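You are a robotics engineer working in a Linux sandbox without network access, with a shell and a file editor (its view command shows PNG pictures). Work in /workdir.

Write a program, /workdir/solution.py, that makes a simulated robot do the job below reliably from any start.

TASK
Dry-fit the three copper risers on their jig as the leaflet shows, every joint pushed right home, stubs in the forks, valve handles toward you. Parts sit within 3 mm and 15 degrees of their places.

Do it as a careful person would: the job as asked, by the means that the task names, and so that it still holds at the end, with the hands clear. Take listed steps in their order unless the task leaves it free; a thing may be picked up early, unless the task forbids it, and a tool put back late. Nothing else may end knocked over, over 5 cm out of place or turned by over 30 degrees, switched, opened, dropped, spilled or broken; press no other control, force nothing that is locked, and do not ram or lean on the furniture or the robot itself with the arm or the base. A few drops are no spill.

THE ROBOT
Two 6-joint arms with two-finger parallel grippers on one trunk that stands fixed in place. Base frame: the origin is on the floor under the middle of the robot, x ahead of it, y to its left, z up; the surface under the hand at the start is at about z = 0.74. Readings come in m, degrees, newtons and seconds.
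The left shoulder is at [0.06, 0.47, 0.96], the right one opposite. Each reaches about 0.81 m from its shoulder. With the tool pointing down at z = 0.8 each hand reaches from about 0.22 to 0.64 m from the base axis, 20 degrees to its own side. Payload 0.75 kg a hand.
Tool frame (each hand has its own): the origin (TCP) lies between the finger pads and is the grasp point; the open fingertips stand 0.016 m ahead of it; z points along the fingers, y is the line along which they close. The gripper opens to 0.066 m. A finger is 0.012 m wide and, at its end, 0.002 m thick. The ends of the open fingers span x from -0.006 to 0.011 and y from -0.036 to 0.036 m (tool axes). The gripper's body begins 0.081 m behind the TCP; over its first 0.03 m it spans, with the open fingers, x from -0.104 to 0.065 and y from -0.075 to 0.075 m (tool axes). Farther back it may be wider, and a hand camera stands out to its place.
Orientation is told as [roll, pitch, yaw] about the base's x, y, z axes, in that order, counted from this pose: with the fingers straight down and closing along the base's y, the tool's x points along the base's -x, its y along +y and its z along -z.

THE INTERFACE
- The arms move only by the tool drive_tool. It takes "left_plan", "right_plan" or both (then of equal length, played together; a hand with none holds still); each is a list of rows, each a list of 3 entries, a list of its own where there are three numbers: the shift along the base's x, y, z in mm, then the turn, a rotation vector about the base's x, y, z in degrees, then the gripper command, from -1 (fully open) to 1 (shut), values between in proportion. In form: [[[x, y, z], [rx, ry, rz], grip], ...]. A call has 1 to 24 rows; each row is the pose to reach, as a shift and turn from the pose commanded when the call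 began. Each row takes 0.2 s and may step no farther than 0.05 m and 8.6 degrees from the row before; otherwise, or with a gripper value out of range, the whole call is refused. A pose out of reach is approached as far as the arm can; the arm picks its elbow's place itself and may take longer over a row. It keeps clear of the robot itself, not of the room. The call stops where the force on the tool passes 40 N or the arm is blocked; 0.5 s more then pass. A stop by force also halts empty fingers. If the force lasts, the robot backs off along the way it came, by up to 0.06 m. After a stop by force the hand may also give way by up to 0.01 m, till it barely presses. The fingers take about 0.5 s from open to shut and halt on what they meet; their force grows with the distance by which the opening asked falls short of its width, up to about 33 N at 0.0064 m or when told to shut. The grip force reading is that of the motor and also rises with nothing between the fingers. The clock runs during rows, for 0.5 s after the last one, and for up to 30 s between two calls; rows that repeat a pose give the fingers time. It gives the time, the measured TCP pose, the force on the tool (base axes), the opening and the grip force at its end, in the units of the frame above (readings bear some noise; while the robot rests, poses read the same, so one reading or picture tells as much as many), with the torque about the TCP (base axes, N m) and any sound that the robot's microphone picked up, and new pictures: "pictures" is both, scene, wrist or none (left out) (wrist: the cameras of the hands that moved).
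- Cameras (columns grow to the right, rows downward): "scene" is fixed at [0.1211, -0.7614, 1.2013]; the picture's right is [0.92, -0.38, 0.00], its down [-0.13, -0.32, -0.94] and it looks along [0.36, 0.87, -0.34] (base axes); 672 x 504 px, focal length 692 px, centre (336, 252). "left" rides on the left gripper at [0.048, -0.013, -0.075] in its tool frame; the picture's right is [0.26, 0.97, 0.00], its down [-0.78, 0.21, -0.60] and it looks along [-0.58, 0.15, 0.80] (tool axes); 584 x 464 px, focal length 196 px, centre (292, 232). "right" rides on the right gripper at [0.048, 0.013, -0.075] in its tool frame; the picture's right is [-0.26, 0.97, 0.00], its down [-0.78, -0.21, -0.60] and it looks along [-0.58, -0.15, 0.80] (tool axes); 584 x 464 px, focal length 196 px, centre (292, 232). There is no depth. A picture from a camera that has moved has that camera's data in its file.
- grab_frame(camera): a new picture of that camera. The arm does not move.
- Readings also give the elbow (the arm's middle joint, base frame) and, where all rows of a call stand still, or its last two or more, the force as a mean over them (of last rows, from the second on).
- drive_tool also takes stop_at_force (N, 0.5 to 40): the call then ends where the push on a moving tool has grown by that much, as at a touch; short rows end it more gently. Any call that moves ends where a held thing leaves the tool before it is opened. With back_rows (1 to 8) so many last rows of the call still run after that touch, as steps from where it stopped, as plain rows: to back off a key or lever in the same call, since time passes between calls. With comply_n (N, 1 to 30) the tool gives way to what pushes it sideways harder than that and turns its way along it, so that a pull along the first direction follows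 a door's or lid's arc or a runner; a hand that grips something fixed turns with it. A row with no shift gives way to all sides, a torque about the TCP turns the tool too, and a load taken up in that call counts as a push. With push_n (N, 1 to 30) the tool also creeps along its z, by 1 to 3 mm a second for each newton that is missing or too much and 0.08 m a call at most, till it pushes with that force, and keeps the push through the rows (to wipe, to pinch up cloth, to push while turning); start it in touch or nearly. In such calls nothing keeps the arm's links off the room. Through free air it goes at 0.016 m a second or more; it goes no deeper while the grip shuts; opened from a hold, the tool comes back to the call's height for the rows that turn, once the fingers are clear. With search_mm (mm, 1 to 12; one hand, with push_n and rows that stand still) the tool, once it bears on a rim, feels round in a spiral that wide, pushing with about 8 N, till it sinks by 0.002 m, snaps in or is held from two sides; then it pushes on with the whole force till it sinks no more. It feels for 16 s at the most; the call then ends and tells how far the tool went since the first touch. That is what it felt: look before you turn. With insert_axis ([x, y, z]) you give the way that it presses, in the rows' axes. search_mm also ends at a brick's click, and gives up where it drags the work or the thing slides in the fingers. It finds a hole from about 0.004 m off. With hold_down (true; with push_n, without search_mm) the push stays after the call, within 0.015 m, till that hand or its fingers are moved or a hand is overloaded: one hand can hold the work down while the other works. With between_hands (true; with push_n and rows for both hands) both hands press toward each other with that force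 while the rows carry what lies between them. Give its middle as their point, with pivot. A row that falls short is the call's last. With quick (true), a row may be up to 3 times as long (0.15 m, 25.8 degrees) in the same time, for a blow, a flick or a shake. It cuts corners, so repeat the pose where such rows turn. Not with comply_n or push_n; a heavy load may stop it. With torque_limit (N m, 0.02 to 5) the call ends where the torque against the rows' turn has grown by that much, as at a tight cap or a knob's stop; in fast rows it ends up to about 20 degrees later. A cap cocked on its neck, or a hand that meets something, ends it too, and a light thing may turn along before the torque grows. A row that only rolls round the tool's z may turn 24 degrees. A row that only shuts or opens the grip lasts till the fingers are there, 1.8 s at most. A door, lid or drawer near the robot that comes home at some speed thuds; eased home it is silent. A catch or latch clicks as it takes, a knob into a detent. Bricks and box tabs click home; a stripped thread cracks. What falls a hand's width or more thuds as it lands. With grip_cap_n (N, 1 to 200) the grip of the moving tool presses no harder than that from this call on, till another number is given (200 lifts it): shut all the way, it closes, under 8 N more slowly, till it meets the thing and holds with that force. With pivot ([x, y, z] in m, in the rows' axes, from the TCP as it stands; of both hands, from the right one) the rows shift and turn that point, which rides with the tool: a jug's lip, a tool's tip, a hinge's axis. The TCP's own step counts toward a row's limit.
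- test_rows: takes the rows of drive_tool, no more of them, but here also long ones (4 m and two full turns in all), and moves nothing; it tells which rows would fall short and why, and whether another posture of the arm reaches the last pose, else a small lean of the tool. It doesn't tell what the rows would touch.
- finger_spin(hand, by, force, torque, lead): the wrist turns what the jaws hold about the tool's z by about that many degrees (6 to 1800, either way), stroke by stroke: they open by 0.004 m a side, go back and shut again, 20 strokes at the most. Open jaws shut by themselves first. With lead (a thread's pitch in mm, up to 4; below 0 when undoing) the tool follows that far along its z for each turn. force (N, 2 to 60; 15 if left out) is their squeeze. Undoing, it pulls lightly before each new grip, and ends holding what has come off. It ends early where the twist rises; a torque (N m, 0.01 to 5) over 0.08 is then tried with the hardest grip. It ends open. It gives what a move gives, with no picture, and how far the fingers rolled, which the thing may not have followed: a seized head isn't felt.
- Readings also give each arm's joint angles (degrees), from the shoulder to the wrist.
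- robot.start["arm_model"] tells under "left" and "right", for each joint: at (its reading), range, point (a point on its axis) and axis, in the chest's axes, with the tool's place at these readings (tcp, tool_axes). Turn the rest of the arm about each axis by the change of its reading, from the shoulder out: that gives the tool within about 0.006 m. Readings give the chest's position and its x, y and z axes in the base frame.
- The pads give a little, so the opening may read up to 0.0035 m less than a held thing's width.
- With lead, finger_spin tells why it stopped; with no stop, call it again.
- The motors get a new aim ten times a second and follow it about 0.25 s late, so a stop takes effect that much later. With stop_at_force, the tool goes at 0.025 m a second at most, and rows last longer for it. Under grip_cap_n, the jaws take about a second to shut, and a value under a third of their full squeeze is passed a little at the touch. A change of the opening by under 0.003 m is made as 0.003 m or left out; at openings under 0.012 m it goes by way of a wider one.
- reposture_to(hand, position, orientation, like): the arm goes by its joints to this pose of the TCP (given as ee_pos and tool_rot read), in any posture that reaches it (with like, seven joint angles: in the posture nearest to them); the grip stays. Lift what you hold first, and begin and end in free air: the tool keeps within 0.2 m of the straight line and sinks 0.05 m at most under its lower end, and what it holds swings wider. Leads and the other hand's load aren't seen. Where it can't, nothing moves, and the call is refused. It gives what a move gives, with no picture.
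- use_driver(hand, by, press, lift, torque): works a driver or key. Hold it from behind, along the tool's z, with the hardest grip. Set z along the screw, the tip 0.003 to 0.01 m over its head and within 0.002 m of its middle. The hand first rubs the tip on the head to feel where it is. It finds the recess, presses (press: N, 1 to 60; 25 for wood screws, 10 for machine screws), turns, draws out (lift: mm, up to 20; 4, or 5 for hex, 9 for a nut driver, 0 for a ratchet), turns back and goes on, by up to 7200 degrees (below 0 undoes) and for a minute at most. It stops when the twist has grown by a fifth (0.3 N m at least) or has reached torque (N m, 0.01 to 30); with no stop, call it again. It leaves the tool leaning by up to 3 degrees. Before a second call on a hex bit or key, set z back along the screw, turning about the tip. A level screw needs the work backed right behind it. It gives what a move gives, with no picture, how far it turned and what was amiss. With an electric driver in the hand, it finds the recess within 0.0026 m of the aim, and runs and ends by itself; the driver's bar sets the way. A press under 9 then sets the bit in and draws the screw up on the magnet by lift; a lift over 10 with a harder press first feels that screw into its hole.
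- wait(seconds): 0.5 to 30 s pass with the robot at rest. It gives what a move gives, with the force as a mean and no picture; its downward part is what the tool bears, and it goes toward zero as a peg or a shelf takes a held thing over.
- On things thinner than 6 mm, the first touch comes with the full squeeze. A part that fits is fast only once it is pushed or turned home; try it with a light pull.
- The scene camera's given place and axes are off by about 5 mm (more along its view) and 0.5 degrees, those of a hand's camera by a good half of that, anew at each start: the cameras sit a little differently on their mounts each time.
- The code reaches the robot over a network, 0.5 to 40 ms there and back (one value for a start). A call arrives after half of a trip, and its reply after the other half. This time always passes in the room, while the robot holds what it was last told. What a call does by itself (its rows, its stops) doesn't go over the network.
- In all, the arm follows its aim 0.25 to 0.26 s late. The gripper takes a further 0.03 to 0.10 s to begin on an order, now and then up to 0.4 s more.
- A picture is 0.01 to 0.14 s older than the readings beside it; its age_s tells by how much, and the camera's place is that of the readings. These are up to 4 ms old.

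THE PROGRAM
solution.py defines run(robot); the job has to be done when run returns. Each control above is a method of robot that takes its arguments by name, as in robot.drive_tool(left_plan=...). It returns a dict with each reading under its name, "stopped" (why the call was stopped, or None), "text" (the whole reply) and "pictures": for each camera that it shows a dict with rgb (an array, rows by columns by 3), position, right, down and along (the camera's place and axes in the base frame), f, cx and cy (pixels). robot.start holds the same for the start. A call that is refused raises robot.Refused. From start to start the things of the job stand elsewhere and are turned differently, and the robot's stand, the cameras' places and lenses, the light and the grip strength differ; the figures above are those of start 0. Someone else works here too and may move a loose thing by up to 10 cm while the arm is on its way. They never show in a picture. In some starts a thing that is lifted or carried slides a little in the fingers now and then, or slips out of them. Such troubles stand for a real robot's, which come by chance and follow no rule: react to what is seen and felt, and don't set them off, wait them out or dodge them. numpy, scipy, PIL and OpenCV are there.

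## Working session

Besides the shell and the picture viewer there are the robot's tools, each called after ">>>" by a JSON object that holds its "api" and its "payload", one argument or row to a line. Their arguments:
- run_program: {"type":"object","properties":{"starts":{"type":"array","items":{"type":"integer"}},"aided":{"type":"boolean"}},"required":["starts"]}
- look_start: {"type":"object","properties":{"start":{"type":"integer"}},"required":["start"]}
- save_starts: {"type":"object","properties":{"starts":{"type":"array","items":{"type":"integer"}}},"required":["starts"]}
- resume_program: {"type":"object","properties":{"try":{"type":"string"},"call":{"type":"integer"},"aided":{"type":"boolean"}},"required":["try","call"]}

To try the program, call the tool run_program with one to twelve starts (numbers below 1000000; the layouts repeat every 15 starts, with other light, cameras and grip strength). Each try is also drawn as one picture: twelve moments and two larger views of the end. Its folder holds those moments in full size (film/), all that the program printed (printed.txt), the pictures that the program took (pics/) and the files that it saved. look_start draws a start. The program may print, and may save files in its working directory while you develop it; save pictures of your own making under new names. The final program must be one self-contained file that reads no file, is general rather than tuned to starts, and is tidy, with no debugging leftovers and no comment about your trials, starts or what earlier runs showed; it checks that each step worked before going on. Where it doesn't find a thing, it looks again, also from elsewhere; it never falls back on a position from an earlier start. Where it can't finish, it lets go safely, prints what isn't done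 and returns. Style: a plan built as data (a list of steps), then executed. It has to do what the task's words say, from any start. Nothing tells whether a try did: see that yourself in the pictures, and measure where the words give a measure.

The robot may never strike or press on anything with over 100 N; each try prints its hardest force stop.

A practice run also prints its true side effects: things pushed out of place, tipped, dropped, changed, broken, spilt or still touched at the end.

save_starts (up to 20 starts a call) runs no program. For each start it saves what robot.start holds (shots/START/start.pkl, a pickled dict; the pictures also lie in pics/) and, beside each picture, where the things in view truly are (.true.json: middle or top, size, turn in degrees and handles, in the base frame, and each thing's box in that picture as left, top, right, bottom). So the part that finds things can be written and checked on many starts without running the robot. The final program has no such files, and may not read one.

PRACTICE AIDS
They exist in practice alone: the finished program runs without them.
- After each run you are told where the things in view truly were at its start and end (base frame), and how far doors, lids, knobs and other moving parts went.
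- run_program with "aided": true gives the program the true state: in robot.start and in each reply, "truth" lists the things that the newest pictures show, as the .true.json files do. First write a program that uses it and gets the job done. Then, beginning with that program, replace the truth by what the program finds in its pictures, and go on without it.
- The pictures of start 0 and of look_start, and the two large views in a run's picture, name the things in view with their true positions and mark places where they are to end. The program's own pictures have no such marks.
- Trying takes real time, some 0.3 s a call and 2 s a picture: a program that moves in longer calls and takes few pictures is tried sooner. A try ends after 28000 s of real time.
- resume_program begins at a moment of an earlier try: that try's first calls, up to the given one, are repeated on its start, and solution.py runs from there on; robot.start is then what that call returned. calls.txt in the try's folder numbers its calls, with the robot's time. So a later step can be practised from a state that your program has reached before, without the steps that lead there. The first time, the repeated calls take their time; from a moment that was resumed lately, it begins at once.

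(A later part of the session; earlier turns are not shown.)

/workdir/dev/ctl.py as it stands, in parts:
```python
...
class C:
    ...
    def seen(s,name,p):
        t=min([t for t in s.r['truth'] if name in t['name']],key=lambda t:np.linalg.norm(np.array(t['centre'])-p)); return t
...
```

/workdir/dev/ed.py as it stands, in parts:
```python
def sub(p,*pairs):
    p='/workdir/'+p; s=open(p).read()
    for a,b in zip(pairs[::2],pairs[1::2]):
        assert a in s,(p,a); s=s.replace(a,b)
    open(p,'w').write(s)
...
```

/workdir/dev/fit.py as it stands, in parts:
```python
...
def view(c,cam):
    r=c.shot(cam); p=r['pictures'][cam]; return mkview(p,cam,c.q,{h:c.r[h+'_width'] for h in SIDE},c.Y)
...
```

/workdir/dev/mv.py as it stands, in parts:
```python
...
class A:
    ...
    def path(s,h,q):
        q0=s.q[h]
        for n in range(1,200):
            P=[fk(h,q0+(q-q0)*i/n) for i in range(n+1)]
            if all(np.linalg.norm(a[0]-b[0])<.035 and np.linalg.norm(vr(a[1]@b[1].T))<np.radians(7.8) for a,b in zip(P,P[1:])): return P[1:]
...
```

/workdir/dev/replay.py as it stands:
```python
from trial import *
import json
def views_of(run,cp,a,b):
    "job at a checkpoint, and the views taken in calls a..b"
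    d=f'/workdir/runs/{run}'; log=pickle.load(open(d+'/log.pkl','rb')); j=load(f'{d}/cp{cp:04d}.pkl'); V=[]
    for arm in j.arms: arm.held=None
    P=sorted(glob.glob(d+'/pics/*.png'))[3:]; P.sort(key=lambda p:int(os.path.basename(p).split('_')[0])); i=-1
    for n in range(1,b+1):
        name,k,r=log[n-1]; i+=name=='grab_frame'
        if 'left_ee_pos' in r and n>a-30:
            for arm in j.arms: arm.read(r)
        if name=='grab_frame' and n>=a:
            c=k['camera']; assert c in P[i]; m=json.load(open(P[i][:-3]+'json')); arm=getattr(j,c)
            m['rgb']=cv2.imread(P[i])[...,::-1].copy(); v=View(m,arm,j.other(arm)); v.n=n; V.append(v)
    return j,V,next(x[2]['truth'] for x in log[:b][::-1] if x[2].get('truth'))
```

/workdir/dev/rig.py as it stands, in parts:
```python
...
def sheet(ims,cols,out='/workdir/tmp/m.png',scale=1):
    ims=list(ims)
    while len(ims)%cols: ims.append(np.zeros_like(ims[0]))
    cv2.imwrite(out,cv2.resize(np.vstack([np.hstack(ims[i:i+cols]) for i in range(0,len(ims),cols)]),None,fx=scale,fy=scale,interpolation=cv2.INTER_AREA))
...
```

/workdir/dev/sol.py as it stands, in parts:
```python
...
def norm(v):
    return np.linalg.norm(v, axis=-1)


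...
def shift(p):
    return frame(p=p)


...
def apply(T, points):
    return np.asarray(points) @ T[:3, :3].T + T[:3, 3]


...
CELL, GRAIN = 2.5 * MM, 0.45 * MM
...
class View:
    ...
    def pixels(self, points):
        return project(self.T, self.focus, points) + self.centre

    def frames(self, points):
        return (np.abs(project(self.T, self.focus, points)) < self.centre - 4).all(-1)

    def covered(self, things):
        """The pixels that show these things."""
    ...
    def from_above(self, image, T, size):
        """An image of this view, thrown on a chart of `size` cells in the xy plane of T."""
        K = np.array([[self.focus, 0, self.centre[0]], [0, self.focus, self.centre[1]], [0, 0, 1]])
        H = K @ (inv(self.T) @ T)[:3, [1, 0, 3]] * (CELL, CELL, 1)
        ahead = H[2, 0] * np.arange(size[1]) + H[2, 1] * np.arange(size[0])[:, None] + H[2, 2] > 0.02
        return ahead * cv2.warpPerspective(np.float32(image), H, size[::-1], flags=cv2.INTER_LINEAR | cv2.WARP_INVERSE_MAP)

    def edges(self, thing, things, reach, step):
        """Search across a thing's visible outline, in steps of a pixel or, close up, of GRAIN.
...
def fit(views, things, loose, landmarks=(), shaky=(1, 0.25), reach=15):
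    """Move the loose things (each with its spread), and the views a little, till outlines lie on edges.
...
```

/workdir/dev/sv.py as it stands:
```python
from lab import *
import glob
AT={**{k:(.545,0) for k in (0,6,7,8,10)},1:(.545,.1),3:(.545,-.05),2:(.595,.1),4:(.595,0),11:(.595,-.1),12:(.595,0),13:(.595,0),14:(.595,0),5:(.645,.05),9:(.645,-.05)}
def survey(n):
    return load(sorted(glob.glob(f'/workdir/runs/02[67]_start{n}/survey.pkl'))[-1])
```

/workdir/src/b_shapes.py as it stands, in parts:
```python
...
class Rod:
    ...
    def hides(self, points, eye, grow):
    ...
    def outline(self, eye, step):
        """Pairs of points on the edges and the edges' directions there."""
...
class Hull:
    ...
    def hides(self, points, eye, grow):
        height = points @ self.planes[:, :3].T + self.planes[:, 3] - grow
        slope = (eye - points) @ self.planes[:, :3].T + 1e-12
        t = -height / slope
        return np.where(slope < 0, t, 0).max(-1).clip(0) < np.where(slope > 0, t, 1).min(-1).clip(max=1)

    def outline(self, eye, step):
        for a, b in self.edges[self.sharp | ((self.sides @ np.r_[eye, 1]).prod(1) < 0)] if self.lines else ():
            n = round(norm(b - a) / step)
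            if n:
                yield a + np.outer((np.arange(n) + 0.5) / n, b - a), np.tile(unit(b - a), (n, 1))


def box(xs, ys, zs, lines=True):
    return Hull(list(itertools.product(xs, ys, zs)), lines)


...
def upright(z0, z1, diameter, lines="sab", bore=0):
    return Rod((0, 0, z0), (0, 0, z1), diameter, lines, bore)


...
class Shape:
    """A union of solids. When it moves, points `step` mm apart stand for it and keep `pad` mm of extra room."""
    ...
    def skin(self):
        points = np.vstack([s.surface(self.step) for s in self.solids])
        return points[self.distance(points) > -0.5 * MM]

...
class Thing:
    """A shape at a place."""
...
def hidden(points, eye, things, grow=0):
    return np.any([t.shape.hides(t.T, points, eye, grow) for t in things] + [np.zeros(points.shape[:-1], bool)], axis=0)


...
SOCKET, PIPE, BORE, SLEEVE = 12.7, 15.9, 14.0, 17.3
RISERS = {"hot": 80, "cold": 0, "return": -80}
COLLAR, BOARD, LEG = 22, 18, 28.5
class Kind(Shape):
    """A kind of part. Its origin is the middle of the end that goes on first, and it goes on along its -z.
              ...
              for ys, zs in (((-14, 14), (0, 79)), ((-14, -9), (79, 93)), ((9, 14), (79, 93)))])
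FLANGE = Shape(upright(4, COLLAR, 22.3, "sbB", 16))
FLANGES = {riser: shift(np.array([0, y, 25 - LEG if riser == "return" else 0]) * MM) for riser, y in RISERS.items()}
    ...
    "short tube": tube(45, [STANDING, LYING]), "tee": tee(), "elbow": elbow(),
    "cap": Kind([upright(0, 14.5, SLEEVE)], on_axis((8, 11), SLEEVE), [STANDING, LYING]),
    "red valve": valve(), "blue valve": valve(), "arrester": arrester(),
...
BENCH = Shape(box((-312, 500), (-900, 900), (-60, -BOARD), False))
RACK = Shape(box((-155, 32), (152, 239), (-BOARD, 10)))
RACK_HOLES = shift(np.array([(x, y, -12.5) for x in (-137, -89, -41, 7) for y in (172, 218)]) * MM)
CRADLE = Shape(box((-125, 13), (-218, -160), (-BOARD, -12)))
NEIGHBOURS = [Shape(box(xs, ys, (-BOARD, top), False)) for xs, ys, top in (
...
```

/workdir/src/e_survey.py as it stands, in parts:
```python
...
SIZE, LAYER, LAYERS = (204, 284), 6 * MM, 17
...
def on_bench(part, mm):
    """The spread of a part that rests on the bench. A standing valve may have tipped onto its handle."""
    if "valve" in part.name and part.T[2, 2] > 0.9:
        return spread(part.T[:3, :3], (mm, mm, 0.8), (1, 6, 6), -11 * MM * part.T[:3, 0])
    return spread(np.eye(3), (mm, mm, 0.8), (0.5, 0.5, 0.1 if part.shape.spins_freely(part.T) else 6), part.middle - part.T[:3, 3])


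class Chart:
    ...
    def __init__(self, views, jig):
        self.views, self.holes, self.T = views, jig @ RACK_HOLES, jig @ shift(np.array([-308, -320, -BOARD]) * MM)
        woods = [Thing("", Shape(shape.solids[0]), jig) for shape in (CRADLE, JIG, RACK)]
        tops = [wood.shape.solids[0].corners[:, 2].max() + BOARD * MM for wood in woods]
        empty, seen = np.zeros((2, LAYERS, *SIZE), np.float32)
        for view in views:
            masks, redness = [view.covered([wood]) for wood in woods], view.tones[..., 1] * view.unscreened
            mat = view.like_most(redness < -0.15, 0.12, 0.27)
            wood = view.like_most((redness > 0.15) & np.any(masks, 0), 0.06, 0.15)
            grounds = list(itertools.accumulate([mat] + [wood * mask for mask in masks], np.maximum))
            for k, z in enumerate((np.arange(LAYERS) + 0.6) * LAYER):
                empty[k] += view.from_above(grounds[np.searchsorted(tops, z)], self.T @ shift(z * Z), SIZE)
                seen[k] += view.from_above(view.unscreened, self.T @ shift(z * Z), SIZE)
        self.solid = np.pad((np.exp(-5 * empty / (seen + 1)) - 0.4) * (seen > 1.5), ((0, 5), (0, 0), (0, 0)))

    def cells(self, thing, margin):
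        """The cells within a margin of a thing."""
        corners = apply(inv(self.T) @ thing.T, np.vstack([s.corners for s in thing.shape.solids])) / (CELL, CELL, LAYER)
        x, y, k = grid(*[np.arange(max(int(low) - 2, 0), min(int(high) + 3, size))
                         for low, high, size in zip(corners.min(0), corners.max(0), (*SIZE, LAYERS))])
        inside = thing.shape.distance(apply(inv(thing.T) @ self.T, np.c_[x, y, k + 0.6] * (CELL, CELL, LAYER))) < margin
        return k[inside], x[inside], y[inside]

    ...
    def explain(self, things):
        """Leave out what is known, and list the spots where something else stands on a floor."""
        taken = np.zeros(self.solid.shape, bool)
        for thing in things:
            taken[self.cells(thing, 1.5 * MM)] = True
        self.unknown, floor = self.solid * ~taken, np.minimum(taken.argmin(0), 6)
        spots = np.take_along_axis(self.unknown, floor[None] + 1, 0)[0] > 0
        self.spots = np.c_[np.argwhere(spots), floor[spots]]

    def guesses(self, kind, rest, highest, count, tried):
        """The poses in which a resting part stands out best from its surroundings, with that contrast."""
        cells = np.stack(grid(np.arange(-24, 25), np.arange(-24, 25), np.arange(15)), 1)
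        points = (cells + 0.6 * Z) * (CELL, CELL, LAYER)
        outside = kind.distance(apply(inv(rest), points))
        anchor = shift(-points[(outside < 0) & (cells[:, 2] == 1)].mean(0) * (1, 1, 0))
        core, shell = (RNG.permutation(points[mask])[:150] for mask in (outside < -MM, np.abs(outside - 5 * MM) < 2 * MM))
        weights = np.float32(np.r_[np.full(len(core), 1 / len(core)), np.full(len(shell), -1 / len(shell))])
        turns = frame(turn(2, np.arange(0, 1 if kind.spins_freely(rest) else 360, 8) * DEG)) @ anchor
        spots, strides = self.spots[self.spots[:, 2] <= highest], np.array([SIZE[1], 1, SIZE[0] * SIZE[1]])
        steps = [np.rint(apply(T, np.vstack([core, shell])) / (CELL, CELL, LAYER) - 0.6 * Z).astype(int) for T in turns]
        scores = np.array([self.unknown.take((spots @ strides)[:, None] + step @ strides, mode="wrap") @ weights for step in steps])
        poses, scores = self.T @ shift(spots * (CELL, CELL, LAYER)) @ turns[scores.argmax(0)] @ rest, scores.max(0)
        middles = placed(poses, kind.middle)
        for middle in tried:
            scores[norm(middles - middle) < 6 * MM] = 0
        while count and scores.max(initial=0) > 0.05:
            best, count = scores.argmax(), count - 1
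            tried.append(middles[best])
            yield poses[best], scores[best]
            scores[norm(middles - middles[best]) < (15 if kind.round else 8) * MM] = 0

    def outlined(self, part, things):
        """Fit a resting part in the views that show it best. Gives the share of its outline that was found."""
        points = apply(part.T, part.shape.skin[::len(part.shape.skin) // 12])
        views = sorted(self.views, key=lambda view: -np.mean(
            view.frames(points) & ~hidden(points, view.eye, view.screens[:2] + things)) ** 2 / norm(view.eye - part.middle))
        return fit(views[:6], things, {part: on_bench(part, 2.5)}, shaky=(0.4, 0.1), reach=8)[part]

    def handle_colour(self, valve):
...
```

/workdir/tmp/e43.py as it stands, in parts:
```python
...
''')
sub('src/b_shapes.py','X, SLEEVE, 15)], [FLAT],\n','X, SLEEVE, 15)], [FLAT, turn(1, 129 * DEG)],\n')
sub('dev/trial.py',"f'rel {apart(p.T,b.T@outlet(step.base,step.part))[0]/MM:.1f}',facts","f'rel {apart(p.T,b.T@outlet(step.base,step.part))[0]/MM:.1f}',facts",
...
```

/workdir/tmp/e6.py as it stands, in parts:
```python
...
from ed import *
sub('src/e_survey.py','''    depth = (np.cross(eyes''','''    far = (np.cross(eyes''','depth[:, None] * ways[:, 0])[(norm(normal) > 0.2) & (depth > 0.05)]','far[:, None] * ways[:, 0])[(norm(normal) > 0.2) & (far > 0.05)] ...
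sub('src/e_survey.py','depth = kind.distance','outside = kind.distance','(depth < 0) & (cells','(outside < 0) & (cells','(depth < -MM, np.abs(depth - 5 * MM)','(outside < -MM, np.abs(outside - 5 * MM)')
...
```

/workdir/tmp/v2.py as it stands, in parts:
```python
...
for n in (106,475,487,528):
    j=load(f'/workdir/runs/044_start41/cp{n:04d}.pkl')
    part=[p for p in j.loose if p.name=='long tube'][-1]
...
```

View /workdir/tmp/m.png

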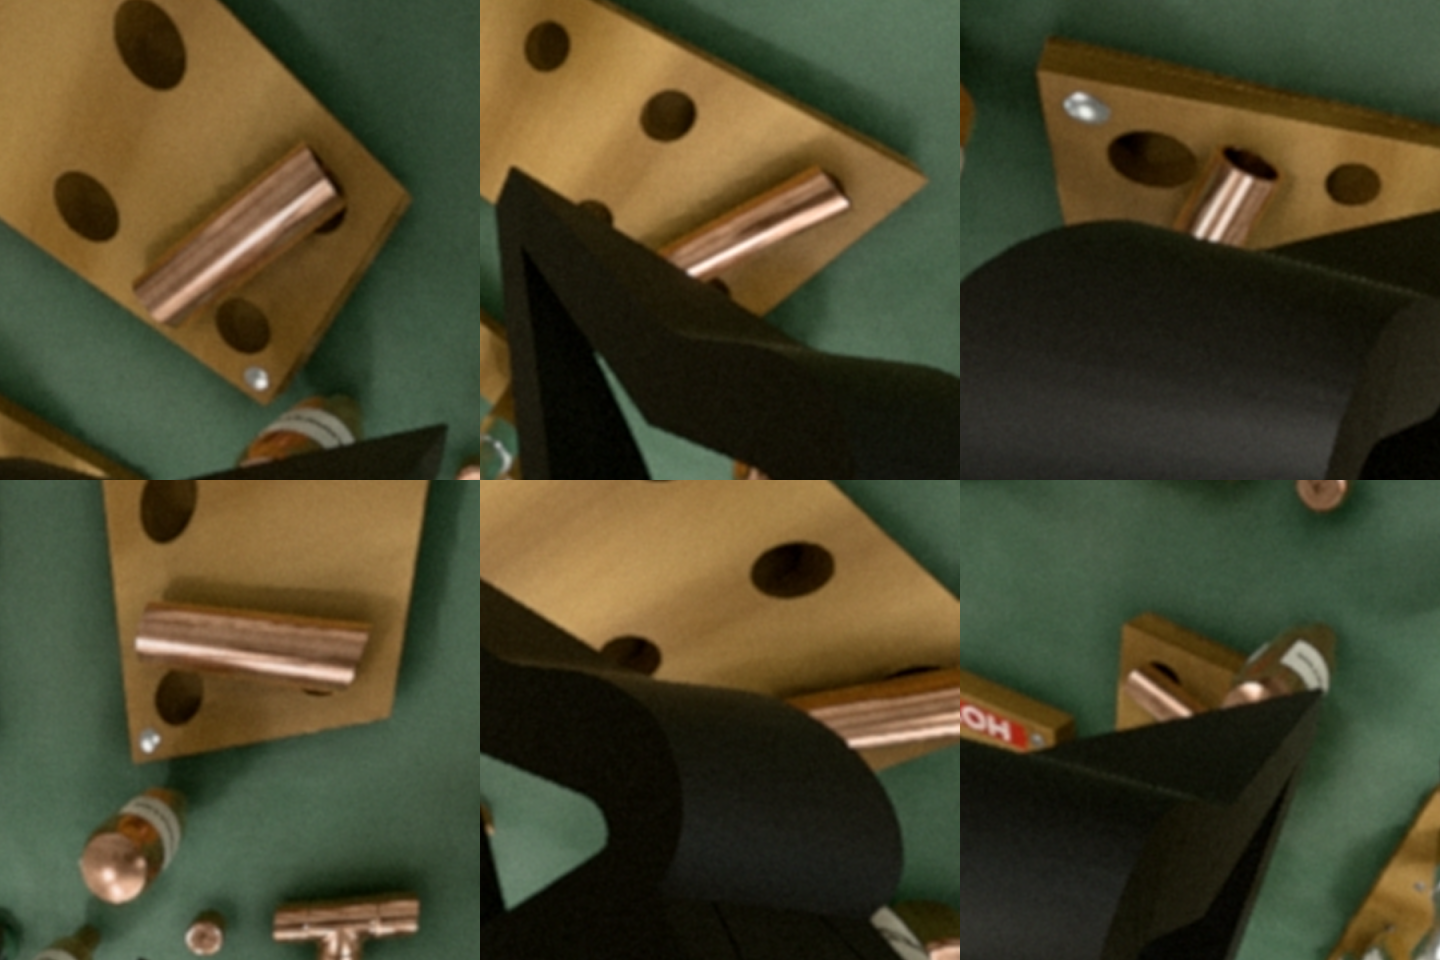

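```bash
cd /workdir && export OMP_NUM_THREADS=1 && cat > tmp/v5.py <<'E'
import sys,re; sys.path.insert(0,'/workdir/dev')
from replay import *
j,V,T=views_of('044_start39',555,489,555)
P=apply(j.jig.T,(-.06,.195,0)); V=[v for v in V if v.frames(P) and not hidden(P[None],v.eye,v.screens)]; V.sort(key=lambda v:norm(v.eye-P))
ims=[]
for v in V[:6]:
    im=cv2.resize(v.rgb[...,::-1],None,fx=2,fy=2,interpolation=cv2.INTER_CUBIC)
    for sh_,col in ((RACK,(255,0,255)),(Shape(box((-155,32),(152,239),(-18,2))),(255,255,0))):
        p=sh_.outline(j.jig.T,v.eye,2*MM)[0]; p=p[v.frames(p)&~sh_.hides(j.jig.T,p,v.eye,-.3*MM)]
        for u in ((v.pixels(p)+.5)*2).astype(int): im[u[1]:u[1]+2,u[0]:u[0]+2]=col
    u=np.clip(v.pixels(P).astype(int)-150,0,[584-300,464-300])*2; ims.append(im[u[1]:u[1]+600,u[0]:u[0]+600])
sheet(ims,3,scale=.85)
E
python3 tmp/v5.py; grep -o '"name": "[^"]*"' start0/pics/000_scene.true.json shots/0/*.true.json shots/0/pics/*scene.true.json 2>/dev/null | sort | uniq | head -30
```

```text
shots/0/pics/000_scene.true.json:"name": "bright copper elbow"
shots/0/pics/000_scene.true.json:"name": "bright copper tee"
shots/0/pics/000_scene.true.json:"name": "bright end cap"
shots/0/pics/000_scene.true.json:"name": "long cut tube"
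shots/0/pics/000_scene.true.json:"name": "medium cut tube"
shots/0/pics/000_scene.true.json:"name": "red-handled ball valve"
shots/0/pics/000_scene.true.json:"name": "short cut tube"
shots/0/pics/000_scene.true.json:"name": "water hammer arrester"
```

View /workdir/tmp/m.png

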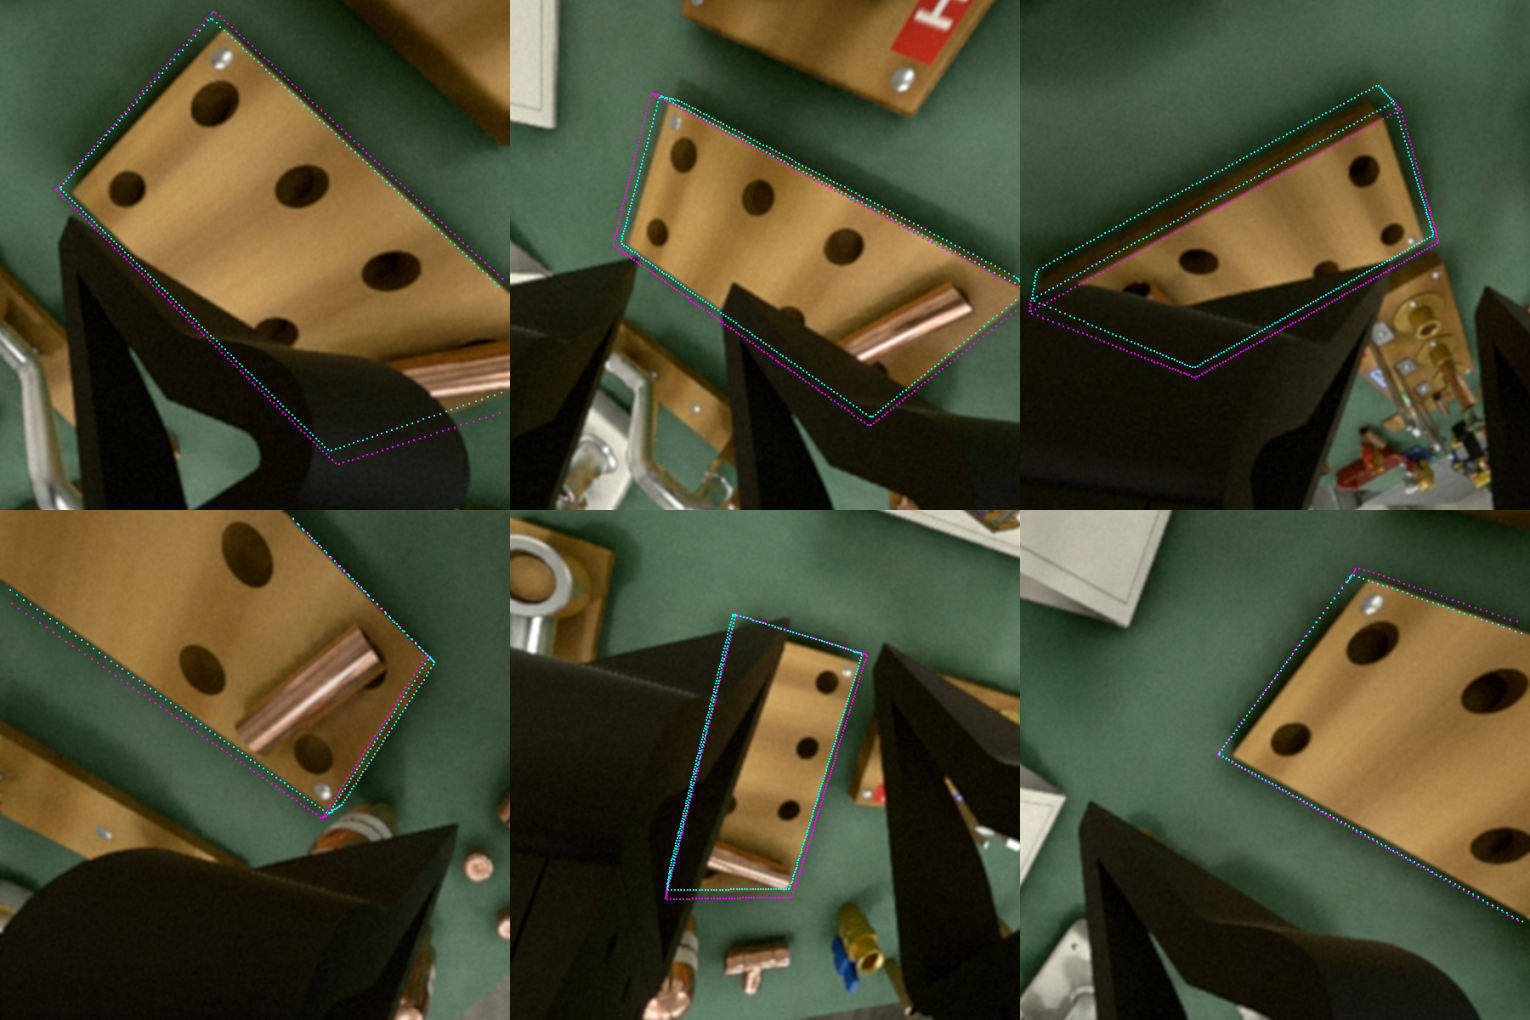

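```bash
cd /workdir && export OMP_NUM_THREADS=1 && cat > tmp/v6.py <<'E'
import sys,re; sys.path.insert(0,'/workdir/dev')
from replay import *
for run,cp,a,b in (('044_start39',555,489,555),('044_start41',67,1,67),('044_start36',204,1,66)):
    j,V,T=views_of(run,cp,a,b)
    def score(p):
        t=Thing('',Shape(box(p[:2],p[2:4],(-18,p[4]))),j.jig.T); s=0
        for v in V:
            e=v.edges(t,[t],2,4*MM)
            if e: s+=(e[3]*np.exp(-.5*(e[2]/.8)**2)).max(1).sum()
        return s
    for p in ([-155,25,153,237,2],[-125,13,-218,-160,-12]):
        for _ in range(2):
            for i in (4,0,1,2,3):
                c=[p[:i]+[p[i]+d]+p[i+1:] for d in range(-4,5)]; p=max(c,key=score)
        print(run,p,flush=True)
E
python3 tmp/v6.py
```

```text
044_start39 [-155, 25, 152, 237, 4]
044_start39 [-125, 15, -219, -159, -11]
044_start41 [-156, 25, 153, 237, 3]
044_start41 [-125, 15, -221, -160, -12]
044_start36 [-155, 26, 152, 238, 2]
044_start36 [-126, 15, -220, -160, -12]
```

```bash
cd /workdir && export OMP_NUM_THREADS=1 && cp -r src tmp/src_044 && python3 - <<'E'
import sys; sys.path.insert(0,'dev')
from ed import *
sub('src/b_shapes.py','RACK = Shape(box((-155, 32), (152, 239), (-BOARD, 10)))','RACK = Shape(box((-155, 25), (152, 238), (-BOARD, 2)))',
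 'box((-125, 13), (-218, -160), (-BOARD, -12))','box((-125, 15), (-220, -160), (-BOARD, -12))',
 'Kind([upright(0, 14.5, SLEEVE)], on_axis','Kind([upright(0, 12.9, SLEEVE), upright(12.9, 14.5, 14.6, "b")], on_axis')
sub('src/e_survey.py',
'''        self.solid = np.pad((np.exp(-5 * empty / (seen + 1)) - 0.4) * (seen > 1.5), ((0, 5), (0, 0), (0, 0)))
''','''        self.solid = np.pad((np.exp(-5 * empty / (seen + 1)) - 0.4) * (seen > 1.5), ((0, 5), (0, 0), (0, 0)))
        self.floor = np.zeros(SIZE)
        for wood, top in zip(woods, tops):
            self.floor[self.cells(wood, 0)[1:]] = top
''',
'''        self.unknown, floor = self.solid * ~taken, np.minimum(taken.argmin(0), 6)
        spots = np.take_along_axis(self.unknown, floor[None] + 1, 0)[0] > 0
''','''        self.unknown, floor = self.solid * ~taken, np.rint(self.floor / LAYER).astype(int)
        spots = np.take_along_axis(self.unknown, floor[None] + 1, 0)[0] > 0
''',
'''        poses, scores = self.T @ shift(spots * (CELL, CELL, LAYER)) @ turns[scores.argmax(0)] @ rest, scores.max(0)
''','''        feet = np.c_[spots[:, :2] * CELL, self.floor[spots[:, 0], spots[:, 1]]]
        poses, scores = self.T @ shift(feet) @ turns[scores.argmax(0)] @ rest, scores.max(0)
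''',
'''        """Fit a resting part in the views that show it best. Gives the share of its outline that was found."""
        points = apply(part.T, part.shape.skin[::len(part.shape.skin) // 12])
        views = sorted(self.views, key=lambda view: -np.mean(
            view.frames(points) & ~hidden(points, view.eye, view.screens[:2] + things)) ** 2 / norm(view.eye - part.middle))
        return fit(views[:6], things, {part: on_bench(part, 2.5)}, shaky=(0.4, 0.1), reach=8)[part]
''','''        """Fit a resting part in the views that show it best. Gives the share of its outline found, less if it is barely seen."""
        points = apply(part.T, part.shape.skin[::len(part.shape.skin) // 12])
        shown = {view: np.mean(view.frames(points) & ~hidden(points, view.eye, view.screens[:2] + things)) for view in self.views}
        views = sorted(shown, key=lambda view: -shown[view] ** 2 / norm(view.eye - part.middle))[:6]
        share = fit(views, things, {part: on_bench(part, 2.5)}, shaky=(0.4, 0.1), reach=8)[part]
        part.shown = sum(shown.values())
        return share
''')
E
python3 build.py
sed -i "s/^Chart.guesses=.*//; s/f\"{s:.2f}{rel/f\"{s:.2f}\/{p.shown:.1f}{rel/; s/\[:7\])/[:6])/" tmp/v3.py
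python3 tmp/v3.py 044_start39 042_start22 > tmp/o1.txt 2>&1 & python3 tmp/v3.py 044_start36 044_start41 042_start15 042_start16 042_start21 042_start24 > tmp/o2.txt 2>&1; wait; cat tmp/o1.txt tmp/o2.txt | cut -c1-220
```

```text
044_start39 104 121 4 views ['medium tube', 'short tube', 'arrester'] 8s FOUND [([-48, -129, -10], 308), ([-241, 281, 23], 3), ([-34, -35, 8], 187)]
     0.58/0.5[-48,-129,-10] 0.57/0.2[-89,218,20]* 0.56/0.2[-89,218,20]* 0.56/0.2[-40,172,20]* 0.51/1.7[-241,281,23]* 0.51/0.4[-34,-35,8]
044_start39 476 488 0 views ['medium tube', 'medium tube'] 0s FOUND []
     0.00/0.0[-137,172,20] 0.00/0.0[-137,218,20] 0.00/0.0[-89,172,20] 0.00/0.0[-89,218,20] 0.00/0.0[-41,172,20] 0.00/0.0[-41,218,20]
044_start39 488 555 27 views ['medium tube', 'medium tube'] 5s FOUND [([129, -61, -9], 8), ([-126, 195, 10], 6)]
     0.74/11.2[129,-61,-9]* 0.56/7.3[-126,195,10]* 0.38/6.4[-74,85,8] 0.36/2.7[-31,-148,15] 0.36/7.3[-73,-6,7] 0.31/2.4[-31,-131,16]
044_start39 558 568 4 views ['medium tube'] 1s FOUND [([-203, -211, -10], 302)]
     0.58/0.6[-203,-211,-10] 0.57/2.1[-69,11,8] 0.57/2.2[-70,37,7] 0.38/2.1[-69,56,8] 0.38/2.3[-181,-193,15] 0.36/2.6[-164,-192,14]
044_start39 571 582 4 views ['medium tube'] 1s FOUND [([11, 169, 20], 143)]
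     0.74/0.2[41,32,-11] 0.68/0.3[11,169,20] 0.68/0.3[12,169,20] 0.67/0.2[-256,35,-10] 0.48/1.2[-165,-203,15] 0.41/0.6[-248,64,-10]
044_start39 586 639 22 views ['medium tube'] 8s FOUND []
     0.47/5.6[-70,-28,8] 0.47/5.2[-69,87,8] 0.46/5.6[-70,-11,8] 0.45/6.0[-69,91,7] 0.45/5.9[-71,7,10] 0.45/4.9[-127,195,10]*
044_start39 660 679 4 views ['medium tube'] 1s FOUND [([-67, 248, -10], 81)]
     0.80/0.2[-50,247,-10] 0.79/0.1[-80,247,-10] 0.78/0.2[-67,248,-10] 0.63/0.2[8,218,20] 0.61/0.2[8,218,20] 0.34/0.8[-137,218,20]
044_start39 682 737 22 views ['medium tube'] 4s FOUND [([-128, 194, 10], 6)]
     0.61/7.2[-128,194,10]* 0.40/4.4[-122,381,14] 0.38/7.2[-124,207,10]* 0.38/4.8[-118,363,15] 0.33/8.0[-71,90,8] 0.32/6.8[-74,0,8]
044_start39 737 749 4 views ['medium tube'] 1s FOUND [([129, -60, -9], 7)]
     0.74/4.0[129,-60,-9]* 0.41/4.0[119,-74,-10] 0.40/0.8[7,218,20] 0.39/0.8[7,218,20] 0.29/0.7[8,173,20] 0.29/1.9[7,-16,32]
042_start22 685 731 18 views ['elbow', 'long tube', 'cap'] 10s FOUND [([-128, -42, -10], 7), ([-69, 72, 7], 86)]
     0.75/7.0[-128,-42,-10]* 0.62/7.0[-135,-28,-10] 0.55/7.0[-124,-58,-10] 0.51/7.9[-69,72,7] 0.49/7.0[-123,-57,-10] 0.46/2.5[-39,-7,8]
042_start22 841 872 13 views ['cap'] 4s FOUND [([-68, 81, 6], 91)]
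     0.52/4.7[-68,81,6] 0.51/1.3[42,383,-9] 0.50/4.5[-69,89,8] 0.48/4.5[-69,83,8] 0.47/4.4[-68,76,8] 0.47/4.4[-68,89,6]
044_start36 193 204 4 views ['medium tube'] 1s FOUND [([-89, 218, 19], 3)]
     0.66/1.6[-89,218,19]* 0.65/1.6[-89,218,19]* 0.59/0.8[-53,-237,-11] 0.54/0.8[-180,-117,14] 0.44/0.8[-54,-255,-10] 0.40/0.8[-106,-252,-10]
044_start41 97 106 4 views ['long tube', 'arrester', 'arrester'] 4s FOUND [([-100, -13, -9], 3), ([-205, -138, 22], 72)]
     0.72/3.3[-100,-13,-9]* 0.69/0.2[29,219,-10] 0.58/3.1[-104,1,-10] 0.56/3.7[-96,-27,-10] 0.56/1.5[-205,-138,22] 0.47/1.5[-47,25,39]
044_start41 475 487 4 views ['long tube'] 1s FOUND [([-102, -11, -10], 2)]
     0.59/3.8[-102,-11,-10]* 0.54/3.5[-98,-26,-10] 0.48/3.8[-106,4,-10] 0.28/0.7[36,72,-10]
044_start41 487 498 4 views ['long tube'] 1s FOUND [([-102, -14, -11], 2)]
     0.80/0.2[-60,243,-10] 0.77/3.7[-102,-14,-11]* 0.60/4.0[-98,-27,-11] 0.53/3.2[-106,3,-12]
044_start41 498 508 4 views ['long tube'] 1s FOUND [([-49, 242, -11], 190)]
     0.88/0.6[-85,241,-11] 0.87/0.7[-70,241,-10] 0.87/1.0[-31,242,-11] 0.85/1.0[-49,242,-11]
044_start41 508 518 4 views ['long tube'] 1s FOUND [([-101, -14, -10], 2)]
     0.77/3.5[-101,-14,-10]* 0.57/3.2[-96,-31,-11] 0.34/3.6[-104,-1,-11]* 0.19/1.2[-32,-120,-10]
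044_start41 518 528 4 views ['long tube'] 1s FOUND [([-75, 243, -10], 191)]
     0.85/0.2[-45,244,-10] 0.84/0.2[-75,243,-10] 0.83/0.2[-61,243,-10] 0.65/3.9[-102,-12,-12]*
042_start15 651 662 4 views ['cap'] 1s FOUND [([92, 70, -11], 6)]
     0.78/3.0[92,70,-11]* 0.48/1.2[85,-118,-9]* 0.45/3.0[91,69,-10]* 0.39/1.0[85,-133,-12]* 0.34/0.8[85,-136,-10]* 0.24/2.0[17,40,7]
042_start16 354 363 4 views ['long tube'] 1s FOUND [([-147, -33, -10], 4)]
     0.77/3.8[-147,-33,-10]* 0.60/0.5[-107,241,-10] 0.57/3.5[-136,-24,-10] 0.56/3.5[-161,-45,-10]
042_start21 455 464 4 views ['cap'] 1s FOUND [([-170, 51, -10], 3)]
     0.71/4.0[-170,51,-10]* 0.68/0.3[-18,243,-10] 0.49/0.3[-33,244,-10] 0.42/4.0[-170,52,-9]* 0.32/1.7[-71,-19,7] 0.31/1.2[-94,245,-11]
042_start21 626 672 18 views ['long tube', 'cap'] 9s FOUND []
     0.48/6.0[-95,81,-10] 0.46/5.0[-75,24,7] 0.45/6.6[-98,80,-9] 0.45/1.0[42,-37,-11] 0.44/5.1[-74,50,8] 0.43/5.0[-74,31,8]
042_start24 71 81 4 views ['short tube'] 1s FOUND [([-108, -55, 5], 5)]
     0.73/0.8[15,123,-11] 0.65/4.0[-108,-55,5]* 0.57/0.4[9,248,-10] 0.53/2.6[-71,78,7] 0.33/1.8[-225,126,3] 0.32/2.5[-72,-1,7]
042_start24 147 156 4 views ['medium tube'] 1s FOUND [([7, 218, 35], 65)]
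     0.60/1.3[7,218,35] 0.52/2.0[-41,172,20]* 0.51/0.9[7,218,20] 0.51/2.0[-42,171,20]* 0.50/0.9[7,218,20] 0.49/0.4[-89,218,20]*
042_start24 837 893 22 views ['red valve'] 3s FOUND [([-175, -205, 6], 5)]
     0.55/7.7[-175,-205,6]* 0.40/7.8[-184,-210,6] 0.33/7.4[-164,-216,6] 0.30/7.7[-170,-224,6] 0.30/7.5[-230,261,-3] 0.26/6.5[-228,262,-4]
042_start24 893 915 9 views ['red valve'] 4s FOUND [([-175, -206, 7], 6)]
     0.62/3.2[-175,-206,7]* 0.34/1.6[-222,271,7] 0.33/1.8[-220,268,5] 0.31/1.9[-230,265,7] 0.30/2.1[-231,260,-3] 0.30/1.8[-217,245,6]
042_start24 941 952 4 views ['red valve'] 2s FOUND [([-238, -3, 7], 4)]
     0.69/3.8[-238,-3,7]* 0.53/4.0[-243,-12,7] 0.49/3.9[-228,-2,7]* 0.44/3.8[-233,-23,7] 0.24/3.9[-227,1,-4] 0.24/3.9[-227,3,-3]
042_start24 961 973 4 views ['red valve'] 2s FOUND [([-242, -2, 7], 4)]
     0.59/4.0[-242,-2,7]* 0.41/4.0[-247,-10,7] 0.38/4.0[-231,-21,7] 0.35/3.9[-224,-16,6] 0.21/3.9[-250,-7,-4] 0.21/3.9[-250,-8,-3]
042_start24 982 994 4 views ['red valve'] 2s FOUND [([-240, -6, 7], 3)]
     0.69/4.0[-240,-6,7]* 0.55/4.0[-243,-16,7] 0.53/3.8[-235,-25,7] 0.50/4.0[-229,-4,7]* 0.26/0.8[-214,308,-4] 0.26/1.0[-213,305,-4]
042_start24 1004 1060 22 views ['red valve'] 3s FOUND [([-243, -9, 7], 4)]
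     0.59/10.2[-243,-9,7]* 0.44/10.2[-237,-26,8] 0.41/10.2[-223,-20,8] 0.41/10.3[-237,-5,6]* 0.34/5.2[-229,262,-3] 0.32/6.3[-230,260,-3]
042_start24 1060 1081 9 views ['red valve'] 9s FOUND []
     0.47/2.9[-243,-10,7]* 0.43/2.8[-229,-27,7] 0.41/3.0[-245,-7,7]* 0.40/3.0[-237,-27,6] 0.39/2.9[-245,-19,6] 0.38/2.8[-225,-13,7]
```

```bash
cd /workdir && export OMP_NUM_THREADS=1 && python3 - <<'E'
import sys; sys.path.insert(0,'dev')
from ed import *
sub('src/b_shapes.py','FLANGE = Shape(','LABELS = Shape(*[box((-76, -60), (y - 27, y + 27), (-1, 0)) for y in RISERS.values()])\nFLANGE = Shape(')
sub('src/e_survey.py',
'''        share = fit(views, things, {part: on_bench(part, 2.5)}, shaky=(0.4, 0.1), reach=8)[part]
        part.shown = sum(shown.values())
        return share
''','''        share = fit(views, things, {part: on_bench(part, 2.5)}, shaky=(0.4, 0.1), reach=8)[part]
        return share * min(sum(shown.values()) / 1.8, 1)
''',
'''            for k, z in enumerate((np.arange(LAYERS) + 0.6) * LAYER):
''','''            telling = view.unscreened * (1 - view.covered([Thing("", LABELS, jig)]))
            for k, z in enumerate((np.arange(LAYERS) + 0.6) * LAYER):
''','''empty[k] += view.from_above(grounds[np.searchsorted(tops, z)],''','''empty[k] += view.from_above(grounds[np.searchsorted(tops, z)] * telling,''',
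'seen[k] += view.from_above(view.unscreened,','seen[k] += view.from_above(telling,')
E
python3 build.py; cat tmp/t8.py
sed -i "s/\/{p.shown:.1f}//" tmp/v3.py
python3 tmp/v3.py 044_start39 042_start22 > tmp/o1.txt 2>&1 & python3 tmp/v3.py 044_start36 044_start41 042_start15 042_start16 042_start21 042_start24 > tmp/o2.txt 2>&1; wait; cat tmp/o1.txt tmp/o2.txt | cut -c1-170
```

```text
import sys; sys.path.insert(0,'/workdir/dev')
from sv import *
ALL=['medium tube']*3+['tee']*2+['elbow']+['long tube']*3+['cap']*3+['short tube']*2+['red valve','blue valve']+['arrester']*2
for n in map(int,sys.argv[1:]):
    j,V,P,T=load(f'/workdir/tmp/sv{n}.pkl'); j.mounted={}; j.places={}; j.loose=[]; j.furnish(j.jig.T,P); t=time.time()
    F=find_parts(Chart(V,j.jig.T),ALL,j.fixtures,False); truth=truth_parts(T); out=[]
    for p in truth: p.T=j.D@p.T
    for p in F:
        near=min(truth,key=lambda q:norm((q.middle-p.middle)[:2])); d=norm(near.middle-p.middle)/MM
        if near.name==p.name and d<12:
            truth.remove(near); a=min(norm(to_rotvec((near.T@L)[:3,:3]@p.T[:3,:3].T)) for L in p.shape.likenesses)/DEG
            if d>2.5 or (not p.shape.round and a>5): out.append(f'{p.name} off {d:.1f} {a:.0f}')
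        else: out.append(f'+{p.name}{(apply(inv(j.jig.T),p.middle)/MM).round().astype(int).tolist()}')
        if not truth: truth=[Thing('',JIG,np.eye(4))]
    print(n,len(F),f'{time.time()-t:.0f}s',out,'missed',[p.name for p in truth if p.name],__import__('resource').getrusage(0).ru_maxrss//1000,flush=True)
    j.parts=F; dump(j,f'/workdir/tmp/w{n}.pkl')
044_start39 104 121 4 views ['medium tube', 'short tube', 'arrester'] 9s FOUND []
     0.48[-241,281,22]* 0.38[-244,280,22]* 0.32[38,82,-10] 0.32[-251,295,6] 0.32[-238,279,23]* 0.31[-120,217,24]
044_start39 476 488 0 views ['medium tube', 'medium tube'] 0s FOUND []
     0.00[-137,172,20] 0.00[-137,218,20] 0.00[-89,172,20] 0.00[-89,218,20] 0.00[-41,172,20] 0.00[-41,218,20]
044_start39 488 555 27 views ['medium tube', 'medium tube'] 4s FOUND [([129, -61, -9], 8), ([-127, 194, 11], 7)]
     0.74[129,-61,-9]* 0.55[-127,194,11]* 0.45[120,-73,-9] 0.31[27,195,-11] 0.31[-31,-131,16] 0.26[-27,-127,-10]
044_start39 558 568 4 views ['medium tube'] 1s FOUND [([-100, -187, -4], 223)]
     0.61[-100,-187,-4] 0.39[-182,-192,15] 0.34[-164,-192,14] 0.27[-92,-212,-4] 0.27[-72,-188,-4] 0.21[-202,-214,-11]
044_start39 571 582 4 views ['medium tube'] 2s FOUND [([-14, -9, 32], 23)]
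     0.51[-19,-13,32] 0.51[-14,-9,32] 0.38[-36,-23,32] 0.35[-64,-17,32] 0.33[-73,-24,33] 0.32[91,73,14]
044_start39 586 639 22 views ['medium tube'] 8s FOUND [([-127, 195, 10], 5)]
     0.51[-127,195,10]* 0.50[-126,201,9]* 0.45[-71,8,9] 0.45[-71,-20,9] 0.45[-71,-13,7] 0.40[-72,90,8]
044_start39 660 679 4 views ['medium tube'] 3s FOUND []
     0.31[-189,94,14] 0.30[-215,142,15] 0.27[-93,152,10] 0.26[-73,24,33] 0.25[-187,74,14] 0.25[-78,28,32]
044_start39 682 737 22 views ['medium tube'] 4s FOUND [([-128, 194, 9], 5)]
     0.60[-128,194,9]* 0.41[-122,381,14] 0.41[-146,374,15] 0.40[-123,206,10]* 0.38[-118,362,14] 0.36[-38,-122,-11]
044_start39 737 749 4 views ['medium tube'] 1s FOUND [([129, -61, -9], 8)]
     0.75[129,-61,-9]* 0.36[117,-77,-10] 0.29[7,-16,32] 0.29[27,-37,8] 0.23[-23,-22,32] 0.17[7,218,20]
042_start22 685 731 18 views ['elbow', 'long tube', 'cap'] 9s FOUND [([-128, -42, -10], 7)]
     0.74[-128,-42,-10]* 0.59[-133,-267,-10]* 0.57[34,66,-11] 0.55[34,53,-10] 0.55[-124,-58,-10] 0.53[34,39,-10]
042_start22 841 872 13 views ['cap'] 4s FOUND []
     0.47[7,172,9] 0.47[-89,172,9] 0.42[-38,88,7] 0.40[-38,4,7] 0.36[-206,91,-11] 0.36[41,381,-10]
044_start36 193 204 4 views ['medium tube'] 1s FOUND [([-89, 218, 19], 3)]
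     0.58[-89,218,19]* 0.57[-89,218,19]* 0.38[-89,219,34] 0.34[-174,-91,16] 0.27[-53,-237,-11] 0.22[-180,-117,14]
044_start41 97 106 4 views ['long tube', 'arrester', 'arrester'] 4s FOUND [([-101, -13, -9], 2)]
     0.67[-101,-13,-9]* 0.48[-97,-27,-10] 0.43[-104,3,-11] 0.39[-95,7,22] 0.39[-206,-140,21] 0.37[-90,-35,-6]
044_start41 475 487 4 views ['long tube'] 1s FOUND [([-101, -13, -10], 2)]
     0.79[-101,-13,-10]* 0.58[-97,-27,-10] 0.51[-93,-43,-10] 0.31[-106,8,-11]
044_start41 487 498 4 views ['long tube'] 1s FOUND [([-101, -14, -11], 3)]
     0.67[-101,-14,-11]* 0.58[-96,-35,-11] 0.47[-104,-3,-11]* 0.43[-109,12,-11]
044_start41 498 508 4 views ['long tube'] 1s FOUND [([-101, -13, -10], 2)]
     0.75[-101,-13,-10]* 0.36[-30,243,-10] 0.36[-18,243,-10] 0.33[-13,242,-11] 0.33[-74,241,-11] 0.32[-38,242,-10]
044_start41 508 518 4 views ['long tube'] 1s FOUND [([-101, -14, -10], 2)]
     0.77[-101,-14,-10]* 0.57[-96,-31,-11] 0.34[-103,-2,-11]* 0.27[-33,-121,-11]
044_start41 518 528 4 views ['long tube'] 1s FOUND [([-103, -9, -11], 4)]
     0.63[-103,-9,-11]* 0.16[-61,243,-11] 0.08[-45,243,-10] 0.00[-72,242,-10]
042_start15 651 662 4 views ['cap'] 1s FOUND [([92, 70, -11], 6)]
     0.78[92,70,-11]* 0.54[92,72,-9]* 0.35[85,-119,-9]* 0.24[85,-132,-12]* 0.23[16,38,8] 0.20[86,-136,-9]*
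042_start16 354 363 4 views ['long tube'] 1s FOUND [([-147, -33, -10], 4)]
     0.77[-147,-33,-10]* 0.54[-159,-43,-10] 0.22[-104,243,-10] 0.12[-122,242,-10]
042_start21 455 464 4 views ['cap'] 1s FOUND [([-170, 51, -10], 3)]
     0.71[-170,51,-10]* 0.39[-168,52,-10]* 0.29[-32,245,-11] 0.17[-93,246,-11] 0.10[-14,242,-10] 0.09[-33,244,-10]
042_start21 626 672 18 views ['long tube', 'cap'] 5s FOUND [([-96, 80, -9], 78)]
     0.55[-96,80,-9] 0.47[-95,81,-10] 0.42[-72,-20,8] 0.39[41,-48,-10] 0.38[27,193,-11] 0.38[27,189,-10]
042_start24 71 81 4 views ['short tube'] 1s FOUND [([-108, -55, 5], 5)]
     0.65[-108,-55,5]* 0.34[-225,126,4] 0.32[16,123,-11] 0.16[6,248,-10] 0.14[-39,-78,23] 0.11[-9,248,-10]
042_start24 147 156 4 views ['medium tube'] 3s FOUND [([-41, 171, 20], 7)]
     0.52[-41,171,20]* 0.51[-42,171,20]* 0.44[7,218,35] 0.35[-41,172,35] 0.26[7,218,20] 0.26[7,218,20]
042_start24 837 893 22 views ['red valve'] 3s FOUND [([-175, -205, 6], 5)]
     0.56[-175,-205,6]* 0.35[-167,-223,7] 0.30[-187,-213,7] 0.27[-228,261,-3] 0.24[-229,260,-2] 0.24[-177,-212,6]
042_start24 893 915 9 views ['red valve'] 5s FOUND [([-174, -205, 7], 5)]
     0.58[-174,-205,7]* 0.37[-163,-218,6] 0.35[-187,-208,-3] 0.35[-214,251,7] 0.33[-218,270,7] 0.32[-229,266,6]
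042_start24 941 952 4 views ['red valve'] 2s FOUND [([-238, -3, 7], 4)]
     0.69[-238,-3,7]* 0.58[-221,-12,7] 0.47[-242,-16,7] 0.44[-229,-2,6]* 0.30[-230,0,-4] 0.25[-247,-9,-4]
042_start24 961 973 4 views ['red valve'] 2s FOUND [([-242, -2, 7], 4)]
     0.61[-242,-2,7]* 0.42[-240,-20,7] 0.41[-232,0,6]* 0.41[-224,-9,7] 0.22[-225,-5,-4] 0.21[-232,6,-4]
042_start24 982 994 4 views ['red valve'] 2s FOUND [([-240, -6, 7], 3)]
     0.69[-240,-6,7]* 0.53[-225,-22,7] 0.50[-229,-4,7]* 0.50[-222,-11,7] 0.36[-207,252,-4] 0.35[-206,249,-4]
042_start24 1004 1060 22 views ['red valve'] 3s FOUND [([-243, -9, 7], 4)]
     0.59[-243,-9,7]* 0.45[-236,-26,8] 0.41[-245,-17,7] 0.40[-223,-14,8] 0.31[-207,250,-3] 0.25[-213,291,-4]
042_start24 1060 1081 9 views ['red valve'] 10s FOUND []
     0.46[-244,-8,6]* 0.40[-238,-26,6] 0.38[-241,-11,7]* 0.37[-225,-12,5] 0.37[-244,-23,6] 0.37[-246,-17,6]
```

```bash
cd /workdir && export OMP_NUM_THREADS=1 && mkdir -p tmp/wold && cp tmp/w[0-9]*.pkl tmp/wold/ && (python3 tmp/t8.py 0 1 2 3 4 5 6 > tmp/o1.txt 2>&1 & python3 tmp/t8.py 7 8 9 10 11 12 13 14 > tmp/o2.txt 2>&1; wait; cat tmp/o1.txt tmp/o2.txt | cut -c1-250)
```

```text
0 18 8s ['short tube off 2.8 53', '+arrester[-203, 254, 22]'] missed [] 296
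1 18 10s ['+arrester[68, -129, 22]', '+blue valve[-264, 259, 6]'] missed [] 463
2 18 6s ['+blue valve[-253, 78, 6]', '+arrester[73, 77, 21]'] missed [] 463
3 18 6s ['short tube off 3.0 177', '+blue valve[-141, 119, 6]', '+arrester[-186, 325, 22]'] missed [] 463
4 18 7s ['+blue valve[-182, 92, 8]', '+arrester[-83, 132, 22]'] missed [] 505
5 18 6s ['cap off 3.0 143', 'short tube off 3.5 16', '+blue valve[-249, -26, 7]', '+arrester[68, 194, 22]'] missed [] 505
6 18 8s ['+arrester[-156, 130, 22]'] missed [] 505
7 18 10s ['+blue valve[-223, 76, 6]', '+arrester[-96, 8, 22]'] missed [] 346
8 18 7s ['+arrester[-204, -74, 22]', '+blue valve[-240, 52, 6]'] missed [] 494
9 18 7s ['+arrester[-177, 229, 23]', '+blue valve[-206, 83, 7]', 'long tube off 3.7 1'] missed [] 494
10 18 8s ['+blue valve[-250, 19, 7]', '+arrester[-135, 117, 22]'] missed [] 494
11 18 6s ['+blue valve[-259, 54, 7]', '+arrester[-94, 73, 23]'] missed [] 494
12 18 10s ['+arrester[-285, 116, 22]', '+blue valve[-261, 52, 6]'] missed [] 494
13 18 8s ['+arrester[-182, 154, 23]', '+blue valve[-243, 76, 7]'] missed [] 494
14 18 7s ['+arrester[-237, 43, 23]', '+blue valve[-174, 103, 6]'] missed [] 494
```

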